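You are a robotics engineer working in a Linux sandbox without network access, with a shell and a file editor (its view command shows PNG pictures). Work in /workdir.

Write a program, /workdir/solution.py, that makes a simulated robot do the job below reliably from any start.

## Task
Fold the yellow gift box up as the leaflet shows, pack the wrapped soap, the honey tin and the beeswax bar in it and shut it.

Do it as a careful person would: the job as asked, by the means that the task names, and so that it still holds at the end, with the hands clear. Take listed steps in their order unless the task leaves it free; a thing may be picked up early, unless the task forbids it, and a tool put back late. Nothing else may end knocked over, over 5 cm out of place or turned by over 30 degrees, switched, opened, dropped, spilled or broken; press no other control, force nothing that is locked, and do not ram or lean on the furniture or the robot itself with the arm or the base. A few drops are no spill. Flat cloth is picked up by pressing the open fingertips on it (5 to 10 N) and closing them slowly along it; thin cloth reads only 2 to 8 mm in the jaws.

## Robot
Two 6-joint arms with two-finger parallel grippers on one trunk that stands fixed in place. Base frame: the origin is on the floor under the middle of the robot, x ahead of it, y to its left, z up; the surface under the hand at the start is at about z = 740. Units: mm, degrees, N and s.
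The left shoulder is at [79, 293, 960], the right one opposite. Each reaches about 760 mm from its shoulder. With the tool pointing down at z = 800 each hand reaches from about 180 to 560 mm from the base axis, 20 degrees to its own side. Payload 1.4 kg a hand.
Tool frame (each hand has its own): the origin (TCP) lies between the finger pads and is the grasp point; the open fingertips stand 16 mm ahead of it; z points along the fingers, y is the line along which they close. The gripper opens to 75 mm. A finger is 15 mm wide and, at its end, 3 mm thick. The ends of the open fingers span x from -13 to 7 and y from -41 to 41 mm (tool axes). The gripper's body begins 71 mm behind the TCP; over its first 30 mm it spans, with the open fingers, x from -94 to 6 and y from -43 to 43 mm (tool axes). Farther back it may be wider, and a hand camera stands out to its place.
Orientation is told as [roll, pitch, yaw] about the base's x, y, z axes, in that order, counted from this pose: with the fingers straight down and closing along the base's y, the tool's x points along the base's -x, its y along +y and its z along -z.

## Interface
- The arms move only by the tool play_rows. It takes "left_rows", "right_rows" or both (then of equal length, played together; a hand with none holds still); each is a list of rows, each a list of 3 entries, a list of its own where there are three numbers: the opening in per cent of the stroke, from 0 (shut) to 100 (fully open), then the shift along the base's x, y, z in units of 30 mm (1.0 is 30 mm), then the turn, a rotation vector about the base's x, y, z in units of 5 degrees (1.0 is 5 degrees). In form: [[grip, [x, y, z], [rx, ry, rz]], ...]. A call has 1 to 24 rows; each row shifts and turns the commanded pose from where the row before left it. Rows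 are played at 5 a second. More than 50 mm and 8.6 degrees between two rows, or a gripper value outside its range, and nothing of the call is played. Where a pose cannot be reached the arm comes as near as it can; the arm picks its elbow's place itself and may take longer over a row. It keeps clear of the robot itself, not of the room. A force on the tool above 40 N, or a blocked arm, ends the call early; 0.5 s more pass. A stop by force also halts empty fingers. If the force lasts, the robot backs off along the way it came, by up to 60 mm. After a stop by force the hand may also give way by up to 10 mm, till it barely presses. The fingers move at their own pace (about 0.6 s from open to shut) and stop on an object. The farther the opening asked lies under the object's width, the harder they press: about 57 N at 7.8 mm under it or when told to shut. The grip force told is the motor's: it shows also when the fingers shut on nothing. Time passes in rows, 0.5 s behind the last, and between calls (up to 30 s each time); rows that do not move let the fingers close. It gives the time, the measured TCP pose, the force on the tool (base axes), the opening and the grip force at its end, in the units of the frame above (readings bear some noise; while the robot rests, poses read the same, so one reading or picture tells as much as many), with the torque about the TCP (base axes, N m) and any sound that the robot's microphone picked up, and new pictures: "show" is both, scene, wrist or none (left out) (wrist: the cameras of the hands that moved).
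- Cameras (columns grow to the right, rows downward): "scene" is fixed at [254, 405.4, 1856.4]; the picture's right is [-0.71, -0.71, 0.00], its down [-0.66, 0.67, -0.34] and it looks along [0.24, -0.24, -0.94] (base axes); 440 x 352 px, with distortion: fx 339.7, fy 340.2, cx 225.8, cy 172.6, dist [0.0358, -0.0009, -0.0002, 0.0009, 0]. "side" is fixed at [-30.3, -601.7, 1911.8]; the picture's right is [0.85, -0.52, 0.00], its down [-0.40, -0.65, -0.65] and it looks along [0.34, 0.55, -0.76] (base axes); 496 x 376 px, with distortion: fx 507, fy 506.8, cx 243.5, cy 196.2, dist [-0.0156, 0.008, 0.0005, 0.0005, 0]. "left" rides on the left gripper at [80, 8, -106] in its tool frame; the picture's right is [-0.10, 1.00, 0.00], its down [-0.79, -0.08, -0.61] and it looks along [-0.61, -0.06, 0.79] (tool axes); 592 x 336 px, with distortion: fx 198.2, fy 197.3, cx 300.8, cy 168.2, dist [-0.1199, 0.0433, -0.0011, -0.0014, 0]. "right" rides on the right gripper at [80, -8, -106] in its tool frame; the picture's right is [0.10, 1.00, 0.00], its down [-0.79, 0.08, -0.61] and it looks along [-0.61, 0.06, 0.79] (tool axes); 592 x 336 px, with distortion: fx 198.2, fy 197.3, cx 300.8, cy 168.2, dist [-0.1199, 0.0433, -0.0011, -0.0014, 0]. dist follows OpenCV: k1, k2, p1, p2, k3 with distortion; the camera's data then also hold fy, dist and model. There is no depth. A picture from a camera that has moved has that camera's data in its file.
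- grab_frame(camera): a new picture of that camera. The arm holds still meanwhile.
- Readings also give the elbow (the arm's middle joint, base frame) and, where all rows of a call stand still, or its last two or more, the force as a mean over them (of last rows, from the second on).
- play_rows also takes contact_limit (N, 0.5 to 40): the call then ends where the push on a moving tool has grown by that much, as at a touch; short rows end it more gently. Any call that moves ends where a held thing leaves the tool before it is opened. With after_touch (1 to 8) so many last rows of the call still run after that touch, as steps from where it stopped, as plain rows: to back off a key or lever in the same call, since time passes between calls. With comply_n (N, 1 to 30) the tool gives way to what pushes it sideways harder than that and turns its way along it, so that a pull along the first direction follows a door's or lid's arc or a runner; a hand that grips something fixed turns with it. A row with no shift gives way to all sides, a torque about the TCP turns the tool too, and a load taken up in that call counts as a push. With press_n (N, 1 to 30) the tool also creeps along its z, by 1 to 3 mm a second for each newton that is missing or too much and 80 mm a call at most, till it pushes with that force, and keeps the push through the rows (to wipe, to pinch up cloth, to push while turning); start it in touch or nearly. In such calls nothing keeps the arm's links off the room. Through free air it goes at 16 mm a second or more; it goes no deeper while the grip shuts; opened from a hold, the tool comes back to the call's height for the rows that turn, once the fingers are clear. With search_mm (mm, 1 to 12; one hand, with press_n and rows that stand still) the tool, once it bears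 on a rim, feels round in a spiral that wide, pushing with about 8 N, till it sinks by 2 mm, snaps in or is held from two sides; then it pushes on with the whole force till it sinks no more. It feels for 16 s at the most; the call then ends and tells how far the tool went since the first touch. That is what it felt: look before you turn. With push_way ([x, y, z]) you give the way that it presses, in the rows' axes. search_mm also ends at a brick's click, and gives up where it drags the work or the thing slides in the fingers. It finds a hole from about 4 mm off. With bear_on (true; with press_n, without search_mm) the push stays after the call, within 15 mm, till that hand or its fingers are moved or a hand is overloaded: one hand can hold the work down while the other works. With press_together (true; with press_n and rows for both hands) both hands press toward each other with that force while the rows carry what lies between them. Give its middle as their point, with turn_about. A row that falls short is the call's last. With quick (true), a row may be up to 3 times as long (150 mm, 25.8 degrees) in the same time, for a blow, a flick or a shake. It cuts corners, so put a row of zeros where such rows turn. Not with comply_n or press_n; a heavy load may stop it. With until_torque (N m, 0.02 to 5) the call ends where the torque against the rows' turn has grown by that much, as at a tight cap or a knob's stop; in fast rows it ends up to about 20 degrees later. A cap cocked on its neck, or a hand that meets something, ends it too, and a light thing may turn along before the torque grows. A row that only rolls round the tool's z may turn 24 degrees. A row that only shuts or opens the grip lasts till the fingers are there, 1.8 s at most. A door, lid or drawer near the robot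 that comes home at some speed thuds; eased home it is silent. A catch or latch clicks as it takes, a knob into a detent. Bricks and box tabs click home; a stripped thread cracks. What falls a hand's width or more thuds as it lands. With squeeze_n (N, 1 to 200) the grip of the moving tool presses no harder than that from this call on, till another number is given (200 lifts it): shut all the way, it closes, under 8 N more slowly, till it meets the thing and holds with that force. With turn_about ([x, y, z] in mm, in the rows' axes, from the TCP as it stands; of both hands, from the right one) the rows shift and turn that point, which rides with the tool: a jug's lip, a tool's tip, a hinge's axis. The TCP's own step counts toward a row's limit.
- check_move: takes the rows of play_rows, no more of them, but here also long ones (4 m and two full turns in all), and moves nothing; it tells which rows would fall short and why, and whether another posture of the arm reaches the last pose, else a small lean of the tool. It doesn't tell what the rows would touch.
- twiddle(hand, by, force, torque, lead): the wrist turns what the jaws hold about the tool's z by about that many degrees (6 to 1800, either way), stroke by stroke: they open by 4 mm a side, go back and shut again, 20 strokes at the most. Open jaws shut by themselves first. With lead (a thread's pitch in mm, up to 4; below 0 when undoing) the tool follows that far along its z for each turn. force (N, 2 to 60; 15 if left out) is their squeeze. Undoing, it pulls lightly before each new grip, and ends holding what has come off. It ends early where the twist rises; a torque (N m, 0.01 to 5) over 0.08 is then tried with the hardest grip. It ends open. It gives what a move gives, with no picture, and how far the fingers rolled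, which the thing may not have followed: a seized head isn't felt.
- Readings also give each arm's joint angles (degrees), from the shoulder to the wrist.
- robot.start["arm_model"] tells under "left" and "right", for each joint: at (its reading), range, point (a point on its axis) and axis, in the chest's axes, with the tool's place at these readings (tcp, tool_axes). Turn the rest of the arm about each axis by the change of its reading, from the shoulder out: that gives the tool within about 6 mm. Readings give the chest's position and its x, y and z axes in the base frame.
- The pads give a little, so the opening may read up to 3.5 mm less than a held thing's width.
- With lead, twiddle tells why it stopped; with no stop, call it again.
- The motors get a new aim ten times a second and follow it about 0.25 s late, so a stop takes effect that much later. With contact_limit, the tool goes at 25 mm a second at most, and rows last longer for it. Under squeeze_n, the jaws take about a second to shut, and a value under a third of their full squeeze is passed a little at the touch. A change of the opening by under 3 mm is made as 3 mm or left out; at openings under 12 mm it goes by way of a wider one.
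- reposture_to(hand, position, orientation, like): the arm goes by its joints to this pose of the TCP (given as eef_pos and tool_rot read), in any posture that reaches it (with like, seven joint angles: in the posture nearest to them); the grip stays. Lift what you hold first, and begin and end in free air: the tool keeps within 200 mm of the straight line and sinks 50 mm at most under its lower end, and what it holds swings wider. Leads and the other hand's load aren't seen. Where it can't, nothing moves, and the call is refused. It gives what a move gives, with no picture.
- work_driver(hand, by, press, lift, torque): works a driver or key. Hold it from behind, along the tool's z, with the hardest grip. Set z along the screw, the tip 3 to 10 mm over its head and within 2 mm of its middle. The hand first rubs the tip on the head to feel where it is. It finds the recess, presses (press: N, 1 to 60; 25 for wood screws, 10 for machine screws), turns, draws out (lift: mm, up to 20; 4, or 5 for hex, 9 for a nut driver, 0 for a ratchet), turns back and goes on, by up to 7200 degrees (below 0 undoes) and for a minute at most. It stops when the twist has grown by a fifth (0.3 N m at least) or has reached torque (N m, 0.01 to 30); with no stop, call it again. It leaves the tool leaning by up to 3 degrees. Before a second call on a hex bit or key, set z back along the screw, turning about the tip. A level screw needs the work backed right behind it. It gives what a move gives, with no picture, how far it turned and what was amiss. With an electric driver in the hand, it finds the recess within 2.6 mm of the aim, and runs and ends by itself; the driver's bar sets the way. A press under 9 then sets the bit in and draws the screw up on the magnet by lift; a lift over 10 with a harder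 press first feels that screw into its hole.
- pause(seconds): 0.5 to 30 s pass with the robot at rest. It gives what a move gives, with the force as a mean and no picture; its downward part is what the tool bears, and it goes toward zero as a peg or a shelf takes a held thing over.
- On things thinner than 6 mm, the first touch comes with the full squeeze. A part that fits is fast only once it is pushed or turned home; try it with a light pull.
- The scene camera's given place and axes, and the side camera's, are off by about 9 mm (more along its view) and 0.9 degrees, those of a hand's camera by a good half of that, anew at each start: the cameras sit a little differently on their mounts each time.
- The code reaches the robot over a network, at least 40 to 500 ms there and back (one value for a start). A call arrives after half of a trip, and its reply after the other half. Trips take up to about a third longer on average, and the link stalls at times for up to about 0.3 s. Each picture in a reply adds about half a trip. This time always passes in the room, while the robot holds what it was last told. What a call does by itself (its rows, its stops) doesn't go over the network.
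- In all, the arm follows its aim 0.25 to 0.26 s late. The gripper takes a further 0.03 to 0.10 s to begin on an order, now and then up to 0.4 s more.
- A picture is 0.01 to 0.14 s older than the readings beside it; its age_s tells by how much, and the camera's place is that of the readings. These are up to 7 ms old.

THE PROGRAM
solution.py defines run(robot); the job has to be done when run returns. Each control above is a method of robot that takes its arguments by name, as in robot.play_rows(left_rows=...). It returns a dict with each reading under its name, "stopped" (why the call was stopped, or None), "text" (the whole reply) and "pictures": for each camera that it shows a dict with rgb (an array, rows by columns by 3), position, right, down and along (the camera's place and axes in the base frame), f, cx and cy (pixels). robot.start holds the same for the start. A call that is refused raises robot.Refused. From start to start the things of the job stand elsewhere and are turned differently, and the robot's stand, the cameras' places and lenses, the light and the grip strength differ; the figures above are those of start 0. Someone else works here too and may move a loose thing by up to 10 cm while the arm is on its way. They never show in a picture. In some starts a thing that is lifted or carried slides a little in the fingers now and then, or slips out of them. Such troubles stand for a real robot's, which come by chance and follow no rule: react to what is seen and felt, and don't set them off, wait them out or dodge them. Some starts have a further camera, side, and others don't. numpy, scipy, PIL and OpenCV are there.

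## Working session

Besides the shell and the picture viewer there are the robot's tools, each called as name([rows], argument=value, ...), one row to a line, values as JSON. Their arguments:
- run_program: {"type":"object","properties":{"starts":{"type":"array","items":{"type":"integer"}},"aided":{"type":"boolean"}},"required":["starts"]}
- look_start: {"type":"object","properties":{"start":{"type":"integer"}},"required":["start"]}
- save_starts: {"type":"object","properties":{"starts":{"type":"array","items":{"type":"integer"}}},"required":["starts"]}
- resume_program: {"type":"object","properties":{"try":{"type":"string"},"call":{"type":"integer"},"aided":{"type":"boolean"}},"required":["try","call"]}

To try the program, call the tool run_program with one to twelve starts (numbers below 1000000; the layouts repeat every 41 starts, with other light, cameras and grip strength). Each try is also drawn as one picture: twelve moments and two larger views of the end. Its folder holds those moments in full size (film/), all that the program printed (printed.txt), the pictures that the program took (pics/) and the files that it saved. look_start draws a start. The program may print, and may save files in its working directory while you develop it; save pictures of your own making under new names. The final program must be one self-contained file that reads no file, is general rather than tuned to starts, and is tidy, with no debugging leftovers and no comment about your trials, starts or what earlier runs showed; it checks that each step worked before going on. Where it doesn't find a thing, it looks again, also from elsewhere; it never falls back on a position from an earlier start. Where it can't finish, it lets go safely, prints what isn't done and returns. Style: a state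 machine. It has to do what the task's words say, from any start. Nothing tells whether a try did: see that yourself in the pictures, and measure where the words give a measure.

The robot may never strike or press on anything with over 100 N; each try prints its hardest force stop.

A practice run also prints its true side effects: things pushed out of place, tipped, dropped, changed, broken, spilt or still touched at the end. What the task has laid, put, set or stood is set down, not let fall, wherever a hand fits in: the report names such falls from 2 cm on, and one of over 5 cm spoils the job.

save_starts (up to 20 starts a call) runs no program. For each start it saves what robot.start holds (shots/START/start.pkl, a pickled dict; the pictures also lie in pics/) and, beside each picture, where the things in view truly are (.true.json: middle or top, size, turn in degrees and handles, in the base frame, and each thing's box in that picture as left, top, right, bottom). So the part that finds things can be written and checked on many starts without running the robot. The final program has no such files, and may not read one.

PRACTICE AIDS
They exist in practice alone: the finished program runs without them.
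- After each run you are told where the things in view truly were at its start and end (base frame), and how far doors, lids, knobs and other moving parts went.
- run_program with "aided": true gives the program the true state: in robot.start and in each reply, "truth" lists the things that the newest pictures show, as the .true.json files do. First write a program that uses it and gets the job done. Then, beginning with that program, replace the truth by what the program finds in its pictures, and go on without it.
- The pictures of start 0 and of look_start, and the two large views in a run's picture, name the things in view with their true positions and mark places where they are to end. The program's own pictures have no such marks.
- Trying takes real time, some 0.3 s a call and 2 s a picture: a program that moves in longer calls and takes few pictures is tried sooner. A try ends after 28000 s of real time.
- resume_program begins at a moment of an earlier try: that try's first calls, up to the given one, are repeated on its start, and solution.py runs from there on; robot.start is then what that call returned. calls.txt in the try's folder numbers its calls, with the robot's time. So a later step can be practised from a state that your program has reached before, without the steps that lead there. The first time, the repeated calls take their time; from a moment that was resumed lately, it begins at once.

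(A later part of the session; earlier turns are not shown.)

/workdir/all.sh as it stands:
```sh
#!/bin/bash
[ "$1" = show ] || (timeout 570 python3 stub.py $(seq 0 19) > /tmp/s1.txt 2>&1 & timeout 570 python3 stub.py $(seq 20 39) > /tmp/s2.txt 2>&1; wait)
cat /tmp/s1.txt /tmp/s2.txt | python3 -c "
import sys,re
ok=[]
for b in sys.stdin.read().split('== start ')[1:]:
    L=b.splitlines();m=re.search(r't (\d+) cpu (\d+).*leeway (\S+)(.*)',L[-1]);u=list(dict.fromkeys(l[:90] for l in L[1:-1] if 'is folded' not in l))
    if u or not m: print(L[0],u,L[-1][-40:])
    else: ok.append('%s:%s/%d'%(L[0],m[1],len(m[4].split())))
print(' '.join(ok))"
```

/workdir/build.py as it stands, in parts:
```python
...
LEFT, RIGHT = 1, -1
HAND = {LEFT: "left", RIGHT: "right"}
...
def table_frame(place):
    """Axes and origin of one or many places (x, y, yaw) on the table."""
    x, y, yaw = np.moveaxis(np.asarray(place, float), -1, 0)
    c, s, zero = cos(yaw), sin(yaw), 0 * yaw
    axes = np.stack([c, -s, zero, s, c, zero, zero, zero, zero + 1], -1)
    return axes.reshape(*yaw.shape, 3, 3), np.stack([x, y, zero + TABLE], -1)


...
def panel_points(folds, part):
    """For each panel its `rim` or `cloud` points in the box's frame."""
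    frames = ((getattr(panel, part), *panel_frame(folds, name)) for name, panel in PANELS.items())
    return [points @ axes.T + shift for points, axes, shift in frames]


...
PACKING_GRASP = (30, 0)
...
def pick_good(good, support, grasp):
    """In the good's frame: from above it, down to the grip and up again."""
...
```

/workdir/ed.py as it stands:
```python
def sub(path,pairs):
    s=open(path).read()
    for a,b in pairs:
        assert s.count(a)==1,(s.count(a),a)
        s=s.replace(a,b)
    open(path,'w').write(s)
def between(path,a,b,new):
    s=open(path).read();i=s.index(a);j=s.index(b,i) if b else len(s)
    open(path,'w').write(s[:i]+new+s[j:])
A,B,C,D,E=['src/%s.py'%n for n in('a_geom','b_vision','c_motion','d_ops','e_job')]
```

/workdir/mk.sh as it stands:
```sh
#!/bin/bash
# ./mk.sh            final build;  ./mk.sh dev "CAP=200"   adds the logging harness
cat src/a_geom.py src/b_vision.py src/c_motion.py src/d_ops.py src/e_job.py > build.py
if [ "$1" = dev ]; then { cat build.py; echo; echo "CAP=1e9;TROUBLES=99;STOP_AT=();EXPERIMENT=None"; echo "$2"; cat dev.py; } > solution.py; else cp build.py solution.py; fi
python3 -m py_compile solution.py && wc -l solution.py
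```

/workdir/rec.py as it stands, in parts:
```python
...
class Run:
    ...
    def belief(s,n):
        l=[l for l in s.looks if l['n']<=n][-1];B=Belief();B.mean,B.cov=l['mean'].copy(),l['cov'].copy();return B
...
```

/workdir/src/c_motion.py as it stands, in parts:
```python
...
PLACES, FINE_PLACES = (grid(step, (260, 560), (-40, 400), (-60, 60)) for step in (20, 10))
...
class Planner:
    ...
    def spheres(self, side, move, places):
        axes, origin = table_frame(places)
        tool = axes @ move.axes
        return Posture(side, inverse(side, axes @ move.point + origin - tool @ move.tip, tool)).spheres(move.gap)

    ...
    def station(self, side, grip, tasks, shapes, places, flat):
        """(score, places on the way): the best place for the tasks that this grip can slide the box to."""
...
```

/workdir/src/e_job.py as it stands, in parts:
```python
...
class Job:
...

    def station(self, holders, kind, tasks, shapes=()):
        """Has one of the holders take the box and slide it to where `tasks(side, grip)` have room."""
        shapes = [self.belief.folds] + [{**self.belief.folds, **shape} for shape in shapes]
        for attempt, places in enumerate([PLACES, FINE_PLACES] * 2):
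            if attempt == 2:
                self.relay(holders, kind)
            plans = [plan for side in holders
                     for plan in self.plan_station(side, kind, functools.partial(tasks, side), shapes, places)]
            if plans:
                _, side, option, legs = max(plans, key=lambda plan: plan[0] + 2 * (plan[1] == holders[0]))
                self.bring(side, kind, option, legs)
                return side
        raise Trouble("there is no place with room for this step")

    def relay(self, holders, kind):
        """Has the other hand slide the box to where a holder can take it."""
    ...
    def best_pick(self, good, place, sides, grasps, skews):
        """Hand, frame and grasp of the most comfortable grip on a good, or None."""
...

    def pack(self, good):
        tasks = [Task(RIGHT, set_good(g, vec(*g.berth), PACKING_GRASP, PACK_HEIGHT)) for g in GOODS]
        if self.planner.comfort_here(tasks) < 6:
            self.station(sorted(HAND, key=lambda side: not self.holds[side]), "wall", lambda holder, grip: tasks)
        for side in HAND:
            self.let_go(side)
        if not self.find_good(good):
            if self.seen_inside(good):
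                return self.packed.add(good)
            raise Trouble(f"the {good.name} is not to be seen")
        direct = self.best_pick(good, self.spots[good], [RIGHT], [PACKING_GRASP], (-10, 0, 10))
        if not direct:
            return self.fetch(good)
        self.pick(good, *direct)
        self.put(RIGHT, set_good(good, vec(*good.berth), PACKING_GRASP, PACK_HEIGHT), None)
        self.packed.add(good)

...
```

```bash
cd /workdir; cat src/b_vision.py
```

```text
# ------------------------------------------------------------------------------------- vision

# The fingers' outline as a hand's camera sees it: (z, y beyond the pad) along their flat face,
# and (z, x) along the far edge of the pad.
FINGER_FACE_X, FINGER_END_Z = 7.4, 12.85
FINGER_OUTER = [(15.7, -1.54), (11.7, 2.06), (7.7, 2.83), (2.7, 3.7), (-2.3, 4.6), (-7.3, 5.45),
                (-13.3, 6.65), (-19.3, 8.99), (-25.3, 11.49), (-31.3, 13.97), (-37.3, 16.48),
                (-43.3, 18.98)]
FINGER_INNER = [(10.7, -8.45), (5.7, -12.98), (-0.3, -18.02), (-6.3, -21.92), (-12.3, -25.87),
                (-18.3, -29.76), (-24.3, -33.88), (-30.3, -37.81), (-36.3, -41.96)]


def read_joints(readings, side):
    return inverse(side, vec(*readings[HAND[side] + "_eef_pos"]),
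                   from_rpy(readings[HAND[side] + "_tool_rot"]))


def sample(image, u, v, outside=0.0):
    return cv2.remap(image, np.float32(u), np.float32(v), cv2.INTER_LINEAR, borderValue=outside)


def grown(mask, radius):
    shape = cv2.getStructuringElement(cv2.MORPH_ELLIPSE, (2 * radius + 1,) * 2)
    return cv2.dilate(np.uint8(mask), shape)


class View:
    """A picture with its lens, its colour maps and the posture of the arm that took it."""

    def __init__(self, name, picture, readings):
        self.name, self.rgb = name, picture["rgb"]
        self.side = {"left": LEFT, "right": RIGHT}.get(name)
        self.focal, self.centre = vec(picture["f"], picture["fy"]), vec(picture["cx"], picture["cy"])
        self.dist = vec(*picture["dist"])
        u, _, v = np.linalg.svd(np.c_[picture["right"], picture["down"], picture["along"]])
        self.axes, self.position = u @ v, vec(*picture["position"])
        if self.side:
            self.q, self.gap = read_joints(readings, self.side), readings[name + "_finger_gap"]
            tool = Posture(self.side, self.q)
            self.axes, self.position = tool.axes.T @ self.axes, (self.position - tool.tcp) @ tool.axes
        red, green, blue = cv2.split(cv2.GaussianBlur(np.float32(self.rgb), (0, 0), 0.6))
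        total = (red + green + blue + 24) / 3
        self.yellow, self.warm = (green - blue) / total, (red - green) / total
        wood = (self.yellow > 0.22) & (self.warm > 0.6 * self.yellow)
        wood |= wood.sum() < 500
        self.light = np.maximum(red, green) / np.median(red[wood])
        self.gold = self.yellow - self.warm / 2
        self.gold -= np.median(self.gold[wood])
        # The robot is grey, black or white; where it stands, nothing is known of the card.
        robot = (self.yellow < 0.17) | (self.light < (0.42 if self.side else 0.3))
        self.usable = np.float32(1 - grown(robot, 3 if self.side else 2))
        self.coloured = np.float32(1 - grown(self.yellow < 0.17, 1))
        self.shade = np.log(total)
        self.card = np.clip((self.gold - 0.15) / 0.08, -1, 1) * self.usable

    def project(self, camera, points):
        seen = (points - camera[1]) @ camera[0]
        xy = seen[..., :2] / np.maximum(seen[..., 2], norm(seen[..., :2]) / 2.5 + 1e-6)[..., None]
        x, y, r2 = xy[..., 0], xy[..., 1], dot(xy, xy)
        k1, k2, p1, p2 = self.dist[:4]
        skew = np.stack([2 * p1 * x * y + p2 * (r2 + 2 * x * x),
                         2 * p2 * x * y + p1 * (r2 + 2 * y * y)], -1)
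        return (xy * (1 + k1 * r2 + k2 * r2 * r2)[..., None] + skew) * self.focal + self.centre

    def cast(self, camera, pixels, height):
        """Where the rays through these pixels meet the level plane at this height."""
        ideal = np.float64((pixels - self.centre) / self.focal).reshape(-1, 1, 2)
        xy = cv2.undistortPointsIter(ideal, np.eye(3), self.dist, None, None, (3, 40, 1e-6))
        rays = np.c_[xy.reshape(-1, 2), np.ones(len(xy))] @ camera[0].T
        return camera[1] + rays * ((camera[1][2] - height) / np.maximum(-rays[:, 2:], 0.05))

    def edge_rows(self, camera, points, along, outward):
        """For points on edges: pixels, the edges' normals there, and how a twist moves them."""
        pixels = self.project(camera, points)
        slopes = np.stack([self.project(camera, points + 0.1 * e) - pixels for e in (X, Y, Z)], -1) * 10
        tangent = np.einsum("nij,nj->ni", slopes, along)
        normal = tangent[:, ::-1] * (1, -1) / (norm(tangent)[:, None] + 1e-9)
        normal *= np.sign(dot(np.einsum("nij,nj->ni", slopes, outward), normal))[:, None]
        gradient = np.einsum("ni,nij->nj", normal, slopes)
        return pixels, normal, np.c_[np.cross(points, gradient), gradient]

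    def silhouette(self, camera, rims):
        mask = np.zeros(self.card.shape, np.float32)
        for rim in rims:
            cv2.fillPoly(mask, [np.int32(self.project(camera, rim) * 8)], 1, shift=3)
        return mask


def twists(axes, through=None):
    """Twists (6 x n) of a degree's turn about these axes, or of a millimetre's shift along them."""
    axes = np.atleast_2d(axes)
    if through is None:
        return np.c_[0 * axes, axes].T
    return np.radians(np.c_[axes, np.cross(through, axes)]).T


def find_edges(image, usable, pixels, normals, reach, width, floor):
    """Offset and height of the steepest fall along each normal, from a level above `floor`."""
    far = np.max(reach) + width / 2
    steps, span = np.arange(-far, far + 0.1, 0.25), int(width * 4)
    u, v = np.moveaxis(pixels[:, None] + steps[:, None] * normals[:, None], -1, 0)
    profile, offsets = sample(image, u, v), steps[span // 2:][:len(steps) - span]
    fall = (profile[:, :-span] - profile[:, span:]) * (profile[:, :-span] > floor)
    fall *= sample(usable, u, v)[:, span // 2:][:, :len(offsets)] > 0.9
    share = np.abs(offsets) / np.reshape(reach, (-1, 1))
    best = (fall * (share <= 1) * (1 - 0.3 * share ** 2)).argmax(1)
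    return offsets[best], fall[np.arange(len(best)), best]


def robust_step(information, drift, rows, errors, noise, scale):
    """The Gauss-Newton step, with outliers weighed down, and the information after it."""
    step = np.zeros(len(drift))
    for _ in range(4):
        weights = 1 / noise ** 2 / (1 + ((errors - rows @ step) / scale) ** 2)
        total = information + rows.T @ (rows * weights[:, None])
        step = np.linalg.solve(total, rows.T @ (weights * errors) - information @ drift)
    return step, total


def finger_outline(gap):
    """Points on the fingers' outline, with the outline's direction and its outward side."""
    points, along, outward = [], [], []
    for s in (-1, 1):
        lines = [([(FINGER_FACE_X, s * (gap / 2 + y), z) for z, y in FINGER_OUTER], s * Y)]
        if gap > 60:
            lines.append(([(x, s * gap / 2, z) for z, x in FINGER_INNER], -s * Y))
        for line, side in lines:
            points += line + [(FINGER_FACE_X, s * (gap / 2 + 1), FINGER_END_Z)]
            along += list(np.gradient(np.array(line), axis=0)) + [Y]
            outward += [side] * len(line) + [Z]
    return np.array(points), np.array(along), np.array(outward)


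class Belief:
    """One Gaussian over the arms' errors, the cameras' places, the box's place and its folds."""

    def __init__(self):
        blocks = {"place": ((400, 200, 0), (300, 300, 90))}
        blocks.update({name: ((0,), (0.4,)) for name in FOLDS})
        blocks.update({name: ((0,) * 6, (0.7,) * 3 + (7, 7, 10)) for name in ("scene", "side")})
        for side in HAND:
            blocks[side, "offset"] = ((0, -0.5, 0.7, 1.6, 0, 0), (1.5, 1.5, 1.5, 3, 3, 4))
            blocks[side, "sag"] = ((0, 0.09, 0.04, 0.6, 1.5, 0), (0.01, 0.04, 0.1, 0.5, 0.7, 0.01))
            blocks[side, "base"] = ((0, -1.4, 0, 7, 0, -5), (0.6, 0.6, 0.01, 5, 4, 4))
            blocks[side, "mount"] = ((0, 0, 0, -2, 0, 2.7), (0.4, 0.4, 0.4, 4, 3, 4))
        ends = np.cumsum([len(mean) for mean, _ in blocks.values()])
        self.slots = {key: np.arange(end - len(blocks[key][0]), end) for key, end in zip(blocks, ends)}
        self.mean = np.concatenate([mean for mean, _ in blocks.values()]).astype(float)
        self.cov = np.diag(np.concatenate([sigma for _, sigma in blocks.values()]) ** 2.0)

    def __getitem__(self, key):
        return self.mean[self.slots[key]]

    @property
    def place(self):
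        return self["place"]

    @property
    def folds(self):
        return {name: self[name][0] for name in FOLDS}

    def reset(self, key, mean, sigma):
        slot = self.slots[key]
        self.cov[slot], self.cov[:, slot] = 0, 0
        self.mean[slot], self.cov[slot, slot] = mean, np.square(sigma)

    def loosen(self, key, sigma):
        self.cov[self.slots[key], self.slots[key]] += np.square(sigma)

    def true_posture(self, side, q):
        """Where the arm really is when its joints read q."""
        arm = Posture(side, q + self[side, "offset"] + self[side, "sag"] * Posture(side, q).weight_torques())
        turn, origin = rot(self[side, "base"][:3]), shoulder_of(side)
        shift = origin + self[side, "base"][3:] - turn @ origin
        arm.points, arm.tcp = arm.points @ turn.T + shift, arm.tcp @ turn.T + shift
        arm.hinges, arm.axes = arm.hinges @ turn.T, turn @ arm.axes
        return arm

    def joints_for(self, side, tcp, axes):
        """What the joints read when the tool really is at this pose."""
        turn, origin = rot(self[side, "base"][:3]), shoulder_of(side)
        q = inverse(side, (tcp - origin - self[side, "base"][3:]) @ turn + origin, turn.T @ axes)
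        return q - self[side, "offset"] - self[side, "sag"] * Posture(side, q).weight_torques()

    def camera(self, view):
        """Axes and position of a view's camera."""
        if not view.side:
            return rot(self[view.name][:3]) @ view.axes, view.position + self[view.name][3:]
        arm, mount = self.true_posture(view.side, view.q), self[view.side, "mount"]
        return arm.axes @ rot(mount[:3]) @ view.axes, arm.tcp + arm.axes @ (view.position + mount[3:])

    def camera_twists(self, view, position):
        moves = np.zeros((6, len(self.mean)))
        if not view.side:
            moves[:, self.slots[view.name]] = np.c_[twists(np.eye(3), position), twists(np.eye(3))]
            return moves
        side, arm = view.side, self.true_posture(view.side, view.q)
        joints = twists(arm.hinges, arm.points)
        moves[:, self.slots[side, "offset"]] = joints
        moves[:, self.slots[side, "sag"]] = joints * Posture(side, view.q).weight_torques()
        moves[:, self.slots[side, "base"]] = np.c_[twists(np.eye(3), arm.points[0]), twists(np.eye(3))]
        moves[:, self.slots[side, "mount"]] = np.c_[twists(arm.axes.T, position), twists(arm.axes.T)]
        return moves

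    def fit_mount(self, side, views):
        """Finds how a hand's camera sits on the hand from the fingers' outline in its pictures."""
        start, slot = self[side, "mount"], self.slots[side, "mount"]
        information, mount = np.linalg.inv(self.cov[np.ix_(slot, slot)]), start.copy()
        for reach in (20, 10, 4, 2, 2):
            rows, errors = [], []
            for view in views:
                camera = rot(mount[:3]) @ view.axes, view.position + mount[3:]
                pixels, normals, wrenches = view.edge_rows(camera, *finger_outline(view.gap))
                offsets, falls = find_edges(-view.light, 1 + 0 * view.light, pixels, normals, reach, 2, -0.6)
                moves = np.c_[twists(np.eye(3), camera[1]), twists(np.eye(3))]
                rows.append(-(wrenches @ moves)[falls > 0.14])
                errors.append(offsets[falls > 0.14])
            scale = max(0.6, reach / 4)
            mount += robust_step(information, mount - start, np.vstack(rows), np.concatenate(errors),
                                 scale, scale)[0]
        self.reset((side, "mount"), mount, (0.3, 0.3, 0.3, 0.8, 0.8, 0.8))

    def rims(self, folds=None, place=None):
        place = self.place if place is None else place
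        return [placed(place, rim) for rim in panel_points(folds or self.folds, "rim")]

    def card_edges(self):
        """Points on all edges of the card with their directions, and which folds carry them."""
        box_axes, origin = table_frame(self.place)
        folds, parts, hinges = self.folds, [], []
        for name, panel in PANELS.items():
            axes, shift = panel_frame(folds, name)
            axes, shift = box_axes @ axes, box_axes @ shift + origin
            ones = np.ones((len(panel.edge), 1))
            parts.append((panel.edge @ axes.T + shift, panel.normals @ axes.T, ones * axes[:, 2],
                          ones * [fold in lineage(name) for fold in FOLDS]))
            if name in FOLDS:
                hinges.append(twists(axes @ panel.hinge, axes @ panel.pivot + shift))
        return *map(np.vstack, zip(*parts)), np.hstack(hinges)

    def outline_rows(self, view, camera, edges, rims):
        """The card's outline in a view: pixels, normals, pixels per mm and the Jacobian."""
        points, outward, faces, carried, hinges = edges
        pixels, normals, wrenches = view.edge_rows(camera, points, np.cross(faces, outward), outward)
        pixels += normals * np.abs(dot(wrenches[:, 3:], faces))[:, None] * CARD / 2
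        zoom, mask = norm(wrenches[:, 3:]), view.silhouette(camera, rims)

        def at(image, offset):
            return sample(image, *(pixels + normals * np.reshape(offset, (-1, 1))).T[:, None])[0]

        keep = ((at(mask, 1.5) + at(mask, 3.5) < 0.2) & (at(mask, -2 - 1.5 * zoom) > 0.8)
                & (at(view.usable, -2) + at(view.usable, 2) > 1.9) & (zoom < 4))
        wrenches = wrenches[keep]
        rows = -wrenches @ self.camera_twists(view, camera[1])
        rows[:, self.slots["place"]] = wrenches @ np.c_[twists([X, Y]), twists(Z, vec(*self.place[:2], 0))]
        rows[:, [self.slots[name][0] for name in FOLDS]] = wrenches @ hinges * carried[keep]
        jitter = -wrenches @ np.c_[twists(np.eye(3), camera[1]), twists(np.eye(3))]
        return pixels[keep], normals[keep], zoom[keep], rows, np.c_[jitter, np.ones(len(jitter))]

    def fit(self, views):
        """Fits the card's outline to these views. Keeps the result only if it is a good match."""
        start, size = self.mean.copy(), len(self.mean)
        # Each view has its own small error of turn, of shift, and of how far bright edges bloom.
        spreads = [np.repeat((0.2, 0.7, 0.3) if view.side else (0.02, 0.3, 0.4), (3, 3, 1)) for view in views]
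        prior = block_diag(self.cov, np.diag(np.concatenate(spreads) ** 2))
        information, drift = np.linalg.inv(prior), np.zeros(len(prior))
        for narrowing in (1, 0.6, 0.35, 0.2, 0.1, 0.05):
            edges, rims, found, shares = self.card_edges(), self.rims(), [], []
            for view, slot in zip(views, np.arange(size, len(drift)).reshape(-1, 7)):
                axes, position = self.camera(view)
                camera = rot(drift[slot[:3]]) @ axes, position + drift[slot[3:6]]
                pixels, normals, zoom, rows, jitter = self.outline_rows(view, camera, edges, rims)
                if len(pixels) < 8:
                    continue
                rows = np.pad(rows, ((0, 0), (0, len(drift) - size)))
                rows[:, slot] = jitter
                slack = np.hypot(0.6, 1.2 * zoom)
                reach = np.clip(2.5 * narrowing * np.sqrt(dot(rows @ prior, rows)), 2.5 * slack, 40)
                pixels += drift[slot[6]] * normals
                offsets, falls = find_edges(view.gold, view.usable, pixels, normals, reach, 3, 0.12)
                hit = falls > 0.09
                found.append([a[hit] for a in (rows, offsets, 2 * slack, np.maximum(0.8 * slack, reach / 4))])
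                shares.append(((hit & (np.abs(offsets) < 1.6 * slack)).sum(), len(hit)))
            if not found:
                break
            step, total = robust_step(information, drift, *map(np.concatenate, zip(*found)))
            drift += step
            self.mean = start + drift[:size]
        matched, seen = np.sum(shares, 0) if shares else (0, 0)
        self.match = matched, seen, drift @ information @ drift
        if matched < max(25, 0.55 * seen) or self.match[2] > 60:
            self.mean = start
            return False
        self.cov = np.linalg.inv(total)[:size, :size]
        return True

    def contour_score(self, view, camera, folds, name):
        """The length (mm) of a panel's visible edges that show in the shading, less those that do not."""
        panel, (axes, shift) = PANELS[name], panel_frame(folds, name)
        box_axes, origin = table_frame(self.place)
        points = panel.edge @ axes.T + shift
        shown = ~hidden(folds, (camera[1] - origin) @ box_axes, points)
        shown &= np.abs((panel.edge - panel.pivot) @ np.cross(panel.hinge, Z)) > CARD
        outward = panel.normals @ axes.T @ box_axes.T
        pixels, normals, _ = view.edge_rows(camera, placed(self.place, points),
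                                            np.cross(box_axes @ axes[:, 2], outward), outward)
        u, v = np.moveaxis(pixels[:, None] + np.linspace(-1, 1, 7)[:, None] * normals[:, None] * (3 if view.side else 1.5), -1, 0)
        shown &= sample(view.coloured, u, v).min(1) > 0.9
        return 6 * (np.clip(np.ptp(sample(view.shade, u, v), axis=1) / 0.07 - 1.5, -1, 1) * shown).sum()

    def sweep(self, views, name, angles, doubt):
        """Sets a fold to the angle that fits the views best; a change has to outweigh the doubt (mm2)."""
        folds, cameras = self.folds, [self.camera(view) for view in views]
        moving = [name in lineage(panel) for panel in PANELS]
        fixed = [rim for rim, moves in zip(self.rims(), moving) if not moves]
        pivot = placed(self.place, on_panel(folds, name, *PANELS[name].pivot[:2])[None])[0]
        evidence = [view.card * (1 - view.silhouette(camera, fixed))
                    * (max(norm(camera[1] - pivot), 150) / view.focal[0]) ** 2
                    for view, camera in zip(views, cameras)]
        angles, scores = np.r_[folds[name], angles], []
        for angle in angles:
            shape = {**folds, name: angle}
            rims = list(itertools.compress(self.rims(shape), moving))
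            scores.append(sum(float(np.vdot(area, view.silhouette(camera, rims)))
                              + 5 * self.contour_score(view, camera, shape, name)
                              for view, camera, area in zip(views, cameras, evidence)))
        scores = np.array(scores) - doubt * np.minimum(np.abs(angles - folds[name]) / 20, 1)
        self.reset(name, angles[scores.argmax()], 4)

    def locate(self, view, turn, distance):
        """Searches a fixed camera's picture for the box, within this turn and distance."""
        camera, cell, half = self.camera(view), 5, 66
        steps = np.arange(-half - distance // cell, half + distance // cell + 1) * cell
        ground = np.stack(np.meshgrid(steps, steps, [0]), -1)[:, :, 0] + vec(*self.place[:2], TABLE)
        evidence = sample(view.card, *np.moveaxis(view.project(camera, ground), -1, 0))
        best = (-np.inf,)
        for yaw in self.place[2] + np.arange(-turn, turn + 1, 4):
            shape = np.zeros((2 * half + 1,) * 2, np.uint8)
            for rim in self.rims(place=vec(*self.place[:2], yaw)):
                shadow = camera[1] + (rim - camera[1]) * (camera[1][2] - TABLE) / (camera[1][2] - rim[:, 2:])
                cv2.fillPoly(shape, [np.int32(((shadow[:, :2] - self.place[:2]) / cell + half) * 8)], 1, shift=3)
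            pattern = np.float32(shape) * 1.3 - np.float32(grown(shape, 3)) * 0.3
            _, score, _, spot = cv2.minMaxLoc(cv2.matchTemplate(evidence, pattern, cv2.TM_CCORR))
            best = max(best, (score, *(self.place[:2] + steps[np.add(spot, half)]), yaw))
        self.reset("place", best[1:], (15, 15, 4))


@dataclass(frozen=True)
class Good:
    """A thing to pack: its size, and where in the box's frame its underside goes."""
    name: str
    length: float
    width: float
    height: float
    berth: tuple

    @property
    def round(self):
        return self.length == self.width


SOAP = Good("wrapped soap", 78, 48, 17, (4, -21, CARD))
WAX = Good("beeswax bar", 75, 34, 16, (4, 29, CARD))
TIN = Good("honey tin", 56, 56, 18, (4, -16, CARD + SOAP.height))
GOODS = (SOAP, WAX, TIN)
BOARD_SIZE = vec(130, 280, 8)
LEAFLET_SIZE = vec(430, 300, 275)


def blobs(mask):
    return [c[:, 0] for c in cv2.findContours(np.uint8(mask), cv2.RETR_LIST, cv2.CHAIN_APPROX_NONE)[0]]


def standing_out(good, view):
    """The colour map in which a good is brighter than its surroundings, and levels to cut it at."""
    if good is SOAP:
        return -view.warm, np.arange(-0.16, 0.06, 0.04)
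    if good is WAX:
        return view.yellow, np.arange(0.36, 0.75, 0.05)
    return -view.yellow, np.arange(-0.3, -0.05, 0.04)


def looks_like(good, view, inside, ring):
    warm, yellow = view.warm[inside], view.yellow[inside]
    if good is SOAP:
        return np.mean((warm < 0.02) & (yellow > 0.15)) > 0.12 and np.mean(yellow < 0.2) > 0.1
    if good is WAX:
        return np.median(warm) > 0.33 * np.median(yellow) and np.median(view.light[inside]) > 0.45
    return np.median(view.light[inside]) > 0.5 and np.percentile(view.warm[ring], 25) > np.median(warm) + 0.02


def spot_good(good, view, camera, support):
    """Each (misfit, place) at which a view shows something of a good's colour, shape and size."""
    image, levels = standing_out(good, view)
    height, spots = support + good.height * (1 if good.round else 0.5), []
    for contour in (c for level in levels for c in blobs(image > level) if 24 < len(c) < 600):
        if contour.min() < 1 or (contour.max(0) > np.flip(image.shape) - 2).any():
            continue
        hull = cv2.convexHull(contour)
        outline = np.float32(view.cast(camera, hull[:, 0], height)[:, :2])
        centre, size, yaw = cv2.minAreaRect(outline)
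        yaw += 90 * (size[1] > size[0])
        ray = vec(*centre, height) - camera[1]
        pixel = norm(ray) / view.focal[0]
        if not (120 < centre[0] < 950 and abs(centre[1]) < 650) or norm(ray) > -2.2 * ray[2]:
            continue
        # Seen at a slant, a block's sides widen its outline; of the tin only the top is white.
        slant = -6 if good.round else np.abs(ray @ rot(yaw * Z))[:2] / -ray[2] * good.height
        misfit = norm((np.sort(size)[::-1] + pixel / 2 - vec(good.length, good.width) - slant) / (4 + pixel))
        fill = cv2.contourArea(outline) / max(size[0] * size[1], 1)
        misfit += abs(fill - (0.79 if good.round else 0.93)) / 0.12
        if misfit > 2.5:
            continue
        inside = cv2.fillPoly(np.zeros(image.shape, np.uint8), [hull], 1)
        distance = cv2.distanceTransform(1 - inside, cv2.DIST_L2, 3) * pixel
        inside, ring = inside > 0, (distance > 2 + pixel) & (distance < 11 + pixel)
        contrast = np.median(image[inside]) - np.percentile(image[ring], 65)
        if contrast > 0.09 and np.mean(view.yellow[ring] < 0.13) < 0.35 and looks_like(good, view, inside, ring):
            spots.append((misfit + 0.1 / contrast, vec(*centre, yaw)))
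    return spots


def spot_board(view, camera, goods):
    """The place of the pale board, near the goods that have been seen."""
    if not goods:
        return None
    middle, cell, half = np.mean(goods, 0)[:2], 5, 36
    steps = np.arange(-half - 30, half + 31) * cell
    ground = np.stack(np.meshgrid(steps, steps, [0]), -1)[:, :, 0] + vec(*middle, TABLE + BOARD_SIZE[2])
    u, v = np.moveaxis(view.project(camera, ground), -1, 0)
    colour, known = sample(view.yellow + view.warm, u, v), sample(view.usable, u, v) > 0.9
    if known.sum() < 100:
        return None
    evidence = np.float32(np.clip((np.median(colour[known]) - 0.13 - colour) / 0.08, -1, 1) * known)
    for place in goods:
        evidence[norm(ground[..., :2] - place[:2]) < 42] = 1
    best = (-np.inf,)
    for yaw in range(0, 180, 3):
        corners = block((0, 0, yaw), *BOARD_SIZE)[[0, 2, 6, 4], :2]
        shape = cv2.fillPoly(np.zeros((2 * half + 1,) * 2, np.float32), [np.int32((corners / cell + half) * 8)], 1, shift=3)
        _, score, _, spot = cv2.minMaxLoc(cv2.matchTemplate(evidence, 2 * shape - grown(shape, 3), cv2.TM_CCORR))
        best = max(best, (score, *(middle + steps[np.add(spot, half)]), yaw))
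    return vec(*best[1:])


def spot_leaflet(view, camera):
    """The corners of the tent that the leaflet forms, from its white face in a fixed camera."""
    white = np.uint8((view.yellow < 0.17) & (view.light > 0.55))
    white = cv2.morphologyEx(white, cv2.MORPH_CLOSE, np.ones((3, 3)))
    outlines = [np.float32(view.cast(camera, c, TABLE)[:, :2]) for c in blobs(white) if len(c) > 120]
    sheets = [o for o in outlines if min(cv2.minAreaRect(o)[1]) > 130 and o[:, 0].mean() > 520]
    if not sheets:
        return None
    sheet = max(sheets, key=cv2.contourArea)
    corners = cv2.approxPolyDP(cv2.convexHull(sheet, clockwise=False), 15, True)[:, 0]
    left, right = max(zip(corners, np.roll(corners, -1, 0)), key=lambda edge: edge[0][1] - edge[1][1])
    along = vec(*(left - right), 0) / norm(left - right)
    back, foot = np.cross(along, Z), vec(*right, TABLE)
    width, depth, height = LEAFLET_SIZE
    return np.array([foot + a * along + b * back + c * Z for a in (-5, width + 20)
                     for b, c in ((-5, 0), (depth / 2 - 20, height), (depth / 2 + 20, height), (depth, 0))])
```

```bash
cd /workdir; cat > /tmp/p1.py <<'EOF'
from ed import *
sub(E,[('def station(self, holders, kind, tasks, shapes=()):','def station(self, holders, kind, tasks, shapes=(), liked=()):'),
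('''        for attempt, places in enumerate([PLACES, FINE_PLACES] * 2):
            if attempt == 2:
                self.relay(holders, kind)
''','''        for relayed, (attempt, places) in itertools.product((False, True), enumerate([*liked, PLACES, FINE_PLACES])):
            if relayed and not attempt:
                self.relay(holders, kind)
'''),
('''            self.station(sorted(HAND, key=lambda side: not self.holds[side]), "wall", lambda holder, grip: tasks)
''','''            self.station(sorted(HAND, key=lambda side: not self.holds[side]), "wall", lambda holder, grip: tasks,
                         liked=[self.places_clear_of_goods()])
'''),
('''    def pack(self, good):
''','''    def places_clear_of_goods(self):
        """The places at which the box leaves the right hand room to take the goods."""
        card, (axes, origins) = cKDTree(np.vstack(panel_points(self.belief.folds, "cloud"))), table_frame(PLACES)
        free = np.ones(len(PLACES), bool)
        for good, spot in self.spots.items():
            pick = self.best_pick(good, spot, [RIGHT], [PACKING_GRASP], (0,))
            if pick:
                centres, radii = self.planner.spheres(RIGHT, pick_good(good, 0, PACKING_GRASP)[2], pick[1])
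                distances = card.query((centres - origins[:, None]) @ axes, distance_upper_bound=70)[0]
                free &= (distances - radii).min(-1) > 15
        return PLACES[free]

    def pack(self, good):
''')])
EOF
python3 /tmp/p1.py; ./mk.sh; ./all.sh; grep -h "worst" /tmp/s1.txt /tmp/s2.txt | awk '{print NR-1, $0}' | grep "pull\|shuttle\|fl" | cut -c1-200
```

```text
2367 solution.py
0:663/6 1:702/9 2:697/9 3:716/10 4:671/7 5:687/7 6:665/7 7:751/10 8:672/7 9:721/9 10:695/9 11:712/11 12:698/7 13:665/7 14:679/8 15:688/10 16:744/10 17:687/7 18:669/7 19:676/7 20:697/7 21:763/13 22:674/7 23:668/7 24:688/8 25:689/7 26:724/9 27:680/8 28:717/8 29:660/6 30:666/6 31:670/7 32:684/7 33:695/9 34:687/8 35:692/9 36:699/9 37:718/8 38:716/10 39:764/11
1    t 702 cpu 16 calls 433 rows 1704 pics 129 worst leeway 2.4 lfl lfr lfr lfr rfr rfr rwa lwa rwa
2    t 697 cpu 14 calls 435 rows 1682 pics 129 worst leeway 3.8 lfl lfr lfr lfr rfr rfr lwa lwa rwa
3    t 716 cpu 13 calls 446 rows 1727 pics 125 worst leeway 3.8 lfr lfr lfr rfr rfr lwa shuttle pull lwa rwa
5    t 687 cpu 15 calls 430 rows 1647 pics 129 worst leeway 3.6 lfl lfr lfr rfr lwa lwa rwa
7    t 751 cpu 14 calls 457 rows 1855 pics 125 worst leeway 2.1 lfr lfr lfr rfr rfr lwa shuttle shuttle lwa rwa
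9    t 721 cpu 16 calls 446 rows 1746 pics 130 worst leeway 3.2 lfl lfr lfr lfr rfr lwa shuttle lwa rwa
10    t 695 cpu 17 calls 434 rows 1659 pics 129 worst leeway 5.2 lfl lfr lfr lfr rfr rfr lwa lwa rwa
11    t 712 cpu 18 calls 443 rows 1706 pics 131 worst leeway 3.8 lfl lfr lfr lfr rfr rfr rfr rwa rwa lwa rwa
12    t 698 cpu 16 calls 433 rows 1673 pics 124 worst leeway 0.5 lfr lfr rfr lwa shuttle lwa rwa
16    t 744 cpu 25 calls 451 rows 1797 pics 131 worst leeway 1.2 lfl lfr lfr rfr rfr lwa pull shuttle lwa rwa
17    t 687 cpu 16 calls 426 rows 1657 pics 129 worst leeway 4.2 lfl lfr lfr rfr lwa lwa rwa
20    t 697 cpu 16 calls 431 rows 1679 pics 124 worst leeway 4.0 lfr lfr rfr lwa shuttle lwa rwa
21    t 763 cpu 18 calls 479 rows 1811 pics 129 worst leeway 3.8 lfr lfr lfr rfr lwa shuttle pull pull pull pull shuttle lwa rwa
23    t 668 cpu 13 calls 416 rows 1608 pics 127 worst leeway 3.8 lfl lfr lfr lfr rfr lwa rwa
24    t 688 cpu 15 calls 432 rows 1640 pics 129 worst leeway 2.0 lfl lfr lfr rfr rfr lwa lwa rwa
25    t 689 cpu 14 calls 427 rows 1674 pics 129 worst leeway 1.8 lfl lfr lfr rfr lwa lwa rwa
26    t 724 cpu 14 calls 454 rows 1731 pics 125 worst leeway 3.8 lfr lfr lfr rfr lwa shuttle shuttle lwa rwa
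27    t 680 cpu 14 calls 429 rows 1617 pics 129 worst leeway 3.8 lfl lfr lfr lfr rfr lwa lwa rwa
28    t 717 cpu 18 calls 440 rows 1745 pics 130 worst leeway 3.8 lfl lfr lfr rfr lwa shuttle lwa rwa
34    t 687 cpu 18 calls 429 rows 1634 pics 129 worst leeway 3.8 lfl lfr lfr lfr rfr lwa lwa rwa
35    t 692 cpu 16 calls 436 rows 1641 pics 129 worst leeway 3.4 lfl lfr lfr lfr rfr rfr lwa lwa rwa
36    t 699 cpu 15 calls 434 rows 1686 pics 129 worst leeway 3.4 lfl lfr lfr lfr rfr rfr lwa lwa rwa
37    t 718 cpu 16 calls 444 rows 1738 pics 130 worst leeway 3.8 lfl lfr lfr rfr lwa shuttle lwa rwa
38    t 716 cpu 17 calls 448 rows 1710 pics 130 worst leeway 4.1 lfl lfr lfr lfr rfr rfr lwa shuttle lwa rwa
39    t 764 cpu 17 calls 471 rows 1850 pics 127 worst leeway 3.8 lfr lfr lfr rfr lwa shuttle shuttle pull shuttle lwa rwa
```

```bash
cd /workdir
./mk.sh dev "CAP=790;TROUBLES=3"
```

```text
2458 solution.py
```

run_program(starts=[0,30,21,39,3,26,11,16,8,13,25,29], aided=true)

```text
start 0: the program ran to its end; ended at 705 s after 459 calls; force stops 0; side effects: none; picture: runs/058_start0/film.png
truly, at the start (base frame, mm): yellow gift box middle [371.0, 201.0, 741.0], turned -100.0 degrees; wrapped soap middle [510.0, -228.0, 756.0], turned -108.0 degrees; yellow gift box inside top [375.0, 200.0, 743.0], turned -100.0 degrees; honey tin middle [338.0, -181.0, 757.0], turned -105.0 degrees; beeswax bar middle [425.0, -204.0, 756.0], turned -101.0 degrees; goods board middle [425.0, -204.0, 744.0], turned -105.0 degrees; yellow gift box front wall middle [284.0, 216.0, 741.0], turned to 0.0 degrees (shut 90.0, open 0.0); yellow gift box back wall middle [458.0, 186.0, 741.0], turned to -0.0 degrees (shut 90.0, open 0.0); yellow gift box right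 outer wall middle [349.0, 78.0, 741.0], turned to -0.0 degrees (shut 90.0, open 0.0); yellow gift box right front ear middle [267.0, 110.0, 741.0], turned to -0.0 degrees (shut 90.0, open 0.0); yellow gift box right back ear middle [437.0, 80.0, 741.0], turned to 0.0 degrees (shut 90.0, open 0.0); yellow gift box left front ear middle [304.0, 322.0, 741.0], turned to -0.0 degrees (shut 90.0, open 0.0); yellow gift box left outer wall middle [392.0, 324.0, 741.0], turned to -0.0 degrees (shut 90.0, open 0.0); yellow gift box right wall top middle [342.0, 39.0, 741.0], turned to 0.0 degrees (shut 90.0, open 0.0); yellow gift box left back ear middle [474.0, 292.0, 741.0], turned to 0.0 degrees (shut 90.0, open 0.0); yellow gift box left wall top middle [399.0, 363.0, 741.0], turned to 0.0 degrees (shut 90.0, open 0.0)
truly, at the end (base frame, mm): yellow gift box inside top [529.0, 88.0, 743.0], turned -41.0 degrees; goods board middle [425.0, -204.0, 744.0], turned -105.0 degrees
truly, parts that move: yellow gift box front wall turns from 90 (shut) to 0 (open) degrees: 0 at the start, 0 to 143.1 on the way, 89.3 at the end; yellow gift box back wall turns from 90 (shut) to 0 (open) degrees: -0 at the start, -2.1 to 91.1 on the way, 91 at the end; yellow gift box right outer wall turns from 90 (shut) to 0 (open) degrees: -0 at the start, -0 to 90.3 on the way, 89.7 at the end; yellow gift box right front ear turns from 90 (shut) to 0 (open) degrees: -0 at the start, -17.6 to 139.2 on the way, 89.5 at the end; yellow gift box right back ear turns from 90 (shut) to 0 (open) degrees: 0 at the start, 0 to 126.8 on the way, 89.5 at the end; yellow gift box left front ear turns from 90 (shut) to 0 (open) degrees: -0 at the start, -17.6 to 138.8 on the way, 89.5 at the end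; yellow gift box left outer wall turns from 90 (shut) to 0 (open) degrees: -0 at the start, -0 to 90.3 on the way, 89.7 at the end; yellow gift box right wall top turns from 90 (shut) to 0 (open) degrees: 0 at the start, 0 to 88 on the way, 78.2 at the end
Trouble in packing: the right hand has stopped 18 mm short
The box is folded, packed and shut.
t 705 in DONE

start 30: the program ran to its end; ended at 567 s after 371 calls; force stops 0; side effects: gift box front is still touched; picture: runs/058_start30/film.png
truly, at the start (base frame, mm): yellow gift box middle [453.0, 84.0, 741.0], turned -92.0 degrees; wrapped soap middle [560.0, -246.0, 756.0], turned 22.0 degrees; yellow gift box inside top [457.0, 84.0, 743.0], turned -92.0 degrees; honey tin middle [636.0, -407.0, 757.0], turned 25.0 degrees; beeswax bar middle [598.0, -325.0, 756.0], turned 29.0 degrees; yellow gift box right front ear middle [362.0, -20.0, 741.0], turned to -0.0 degrees (shut 90.0, open 0.0); yellow gift box front wall middle [365.0, 88.0, 741.0], turned to 0.0 degrees (shut 90.0, open 0.0); yellow gift box right inner wall middle [444.0, -120.0, 741.0], turned to 0.0 degrees (shut 90.0, open 0.0); yellow gift box left front ear middle [371.0, 195.0, 741.0], turned to -0.0 degrees (shut 90.0, open 0.0); yellow gift box right outer wall middle [447.0, -41.0, 741.0], turned to -0.0 degrees (shut 90.0, open 0.0); yellow gift box right wall top middle [446.0, -81.0, 741.0], turned to 0.0 degrees (shut 90.0, open 0.0); yellow gift box left outer wall middle [458.0, 209.0, 741.0], turned to -0.0 degrees (shut 90.0, open 0.0); yellow gift box right back ear middle [535.0, -27.0, 741.0], turned to 0.0 degrees (shut 90.0, open 0.0); yellow gift box back wall middle [541.0, 80.0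, 741.0], turned to -0.0 degrees (shut 90.0, open 0.0); yellow gift box left wall top middle [460.0, 249.0, 741.0], turned to 0.0 degrees (shut 90.0, open 0.0); goods board middle [598.0, -325.0, 744.0], turned 25.0 degrees
truly, at the end (base frame, mm): yellow gift box middle [504.0, 153.0, 760.0], turned -84.0 degrees; wrapped soap middle [560.0, -246.0, 756.0], turned 22.0 degrees; yellow gift box inside top [508.0, 153.0, 761.0], turned -84.0 degrees; honey tin middle [636.0, -407.0, 757.0], turned 25.0 degrees; beeswax bar middle [598.0, -325.0, 756.0], turned 29.0 degrees; yellow gift box left wall top middle [487.0, 307.0, 809.0], turned to 57.9 degrees (shut 90.0, open 0.0); yellow gift box right inner wall middle [514.0, 66.0, 781.0], turned to 97.5 degrees (shut 90.0, open 0.0); yellow gift box front wall middle [454.0, 140.0, 795.0], turned to 89.9 degrees (shut 90.0, open 0.0); yellow gift box right wall top middle [515.0, 55.0, 814.0], turned to 81.9 degrees (shut 90.0, open 0.0); yellow gift box right outer wall middle [515.0, 60.0, 777.0], turned to 89.7 degrees (shut 90.0, open 0.0); yellow gift box left inner wall middle [490.0, 284.0, 840.0], turned to 49.4 degrees (shut 90.0, open 0.0); yellow gift box left outer wall middle [491.0, 273.0, 792.0], turned to 10.8 degrees (shut 90.0, open 0.0); yellow gift box back wall middle [556.0, 151.0, 796.0], turned to 89.7 degrees (shut 90.0, open 0.0); yellow gift box left back ear middle [525.0, 239.0, 813.0], turned to 71.9 degrees (shut 90.0, open 0.0); yellow gift box left front ear middle [467.0, 222.0, 811.0], turned to 98.8 degrees (shut 90.0, open 0.0); yellow gift box right lid wing middle [574.0, 33.0, 858.0], turned to 4.4 degrees (shut 90.0, open 0.0)
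truly, parts that move: yellow gift box right front ear turns from 90 (shut) to 0 (open) degrees: -0 at the start, -13.2 to 145.7 on the way, 89.4 at the end; yellow gift box front wall turns from 90 (shut) to 0 (open) degrees: 0 at the start, 0 to 141.5 on the way, 89.9 at the end; yellow gift box right inner wall turns from 90 (shut) to 0 (open) degrees: 0 at the start, -0.2 to 109.8 on the way, 97.5 at the end; yellow gift box left front ear turns from 90 (shut) to 0 (open) degrees: -0 at the start, -13.2 to 172 on the way, 98.8 at the end; yellow gift box right outer wall turns from 90 (shut) to 0 (open) degrees: -0 at the start, -0 to 90.3 on the way, 89.7 at the end; yellow gift box right wall top turns from 90 (shut) to 0 (open) degrees: 0 at the start, -0.1 to 91.4 on the way, 81.9 at the end; yellow gift box left outer wall turns from 90 (shut) to 0 (open) degrees: -0 at the start, -0 to 90.3 on the way, 10.8 at the end; yellow gift box right back ear turns from 90 (shut) to 0 (open) degrees: 0 at the start, 0 to 126.8 on the way, 89.5 at the end
Trouble in rolling a side wall in: a move was cut short: stopped in row 5 (left hand): the arm was blocked; the commanded pose is now the measured one
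Trouble in rolling a side wall in: the tab did not click
Trouble in folding the ears in: the left hand cannot reach that far
Trouble in withdrawing: the left hand cannot reach that far
Trouble in bending a side flap up: the left fingers are 0.0 mm apart, not 0.8 to 5
stopped: too many troubles
t 567 in CREASE_FLAP 1

start 21: the program ran to its end; ended at 449 s after 257 calls; force stops 0; side effects: gift box left inner is still touched; picture: runs/058_start21/film.png
truly, at the start (base frame, mm): yellow gift box middle [475.0, 221.0, 741.0], turned -94.0 degrees; wrapped soap middle [771.0, -144.0, 756.0], turned -71.0 degrees; yellow gift box inside top [479.0, 221.0, 743.0], turned -94.0 degrees; honey tin middle [605.0, -210.0, 757.0], turned -68.0 degrees; beeswax bar middle [689.0, -177.0, 756.0], turned -64.0 degrees; yellow gift box front wall middle [388.0, 227.0, 741.0], turned to 0.0 degrees (shut 90.0, open 0.0); yellow gift box right front ear middle [382.0, 119.0, 741.0], turned to -0.0 degrees (shut 90.0, open 0.0); yellow gift box left front ear middle [395.0, 334.0, 741.0], turned to -0.0 degrees (shut 90.0, open 0.0); yellow gift box right outer wall middle [467.0, 96.0, 741.0], turned to -0.0 degrees (shut 90.0, open 0.0); yellow gift box right wall top middle [465.0, 57.0, 741.0], turned to 0.0 degrees (shut 90.0, open 0.0); yellow gift box left outer wall middle [483.0, 346.0, 741.0], turned to -0.0 degrees (shut 90.0, open 0.0); yellow gift box right inner wall middle [462.0, 18.0, 741.0], turned to 0.0 degrees (shut 90.0, open 0.0); yellow gift box back wall middle [563.0, 216.0, 741.0], turned to -0.0 degrees (shut 90.0, open 0.0); yellow gift box right back ear middle [555.0, 108.0, 741.0], turned to 0.0 degrees (shut 90.0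, open 0.0); yellow gift box left wall top middle [485.0, 386.0, 741.0], turned to 0.0 degrees (shut 90.0, open 0.0); yellow gift box left back ear middle [568.0, 323.0, 741.0], turned to 0.0 degrees (shut 90.0, open 0.0)
truly, at the end (base frame, mm): yellow gift box middle [390.0, -178.0, 794.0], turned 26.0 degrees; wrapped soap middle [771.0, -144.0, 756.0], turned -71.0 degrees; honey tin middle [605.0, -210.0, 757.0], turned -68.0 degrees; beeswax bar middle [689.0, -177.0, 756.0], turned -64.0 degrees; yellow gift box right lid wing middle [426.0, 1.0, 762.0], turned to 4.2 degrees (shut 90.0, open 0.0); yellow gift box right inner wall middle [442.0, -76.0, 848.0], turned to 68.5 degrees (shut 90.0, open 0.0); yellow gift box right wall top middle [479.0, -75.0, 846.0], turned to 35.6 degrees (shut 90.0, open 0.0); yellow gift box tuck flap middle [300.0, 32.0, 732.0], turned to 0.8 degrees (shut 90.0, open 0.0); yellow gift box lid middle [334.0, -42.0, 742.0], turned to -6.5 degrees (shut 90.0, open 0.0); yellow gift box right outer wall middle [474.0, -109.0, 827.0], turned to 52.2 degrees (shut 90.0, open 0.0); yellow gift box right front ear middle [452.0, -129.0, 861.0], turned to 80.6 degrees (shut 90.0, open 0.0); yellow gift box back wall middle [371.0, -120.0, 748.0], turned to 61.5 degrees (shut 90.0, open 0.0); yellow gift box front wall middle [377.0, -182.0, 863.0], turned to 74.9 degrees (shut 90.0, open 0.0); yellow gift box left lid wing middle [243.0, -88.0, 724.0], turned to 0.8 degrees (shut 90.0, open 0.0); yellow gift box left back ear middle [286.0, -163.0, 753.0], turned to 71.8 degrees (shut 90.0, open 0.0); yellow gift box left front ear middle [295.0, -206.0, 830.0], turned to 79.6 degrees (shut 90.0, open 0.0)
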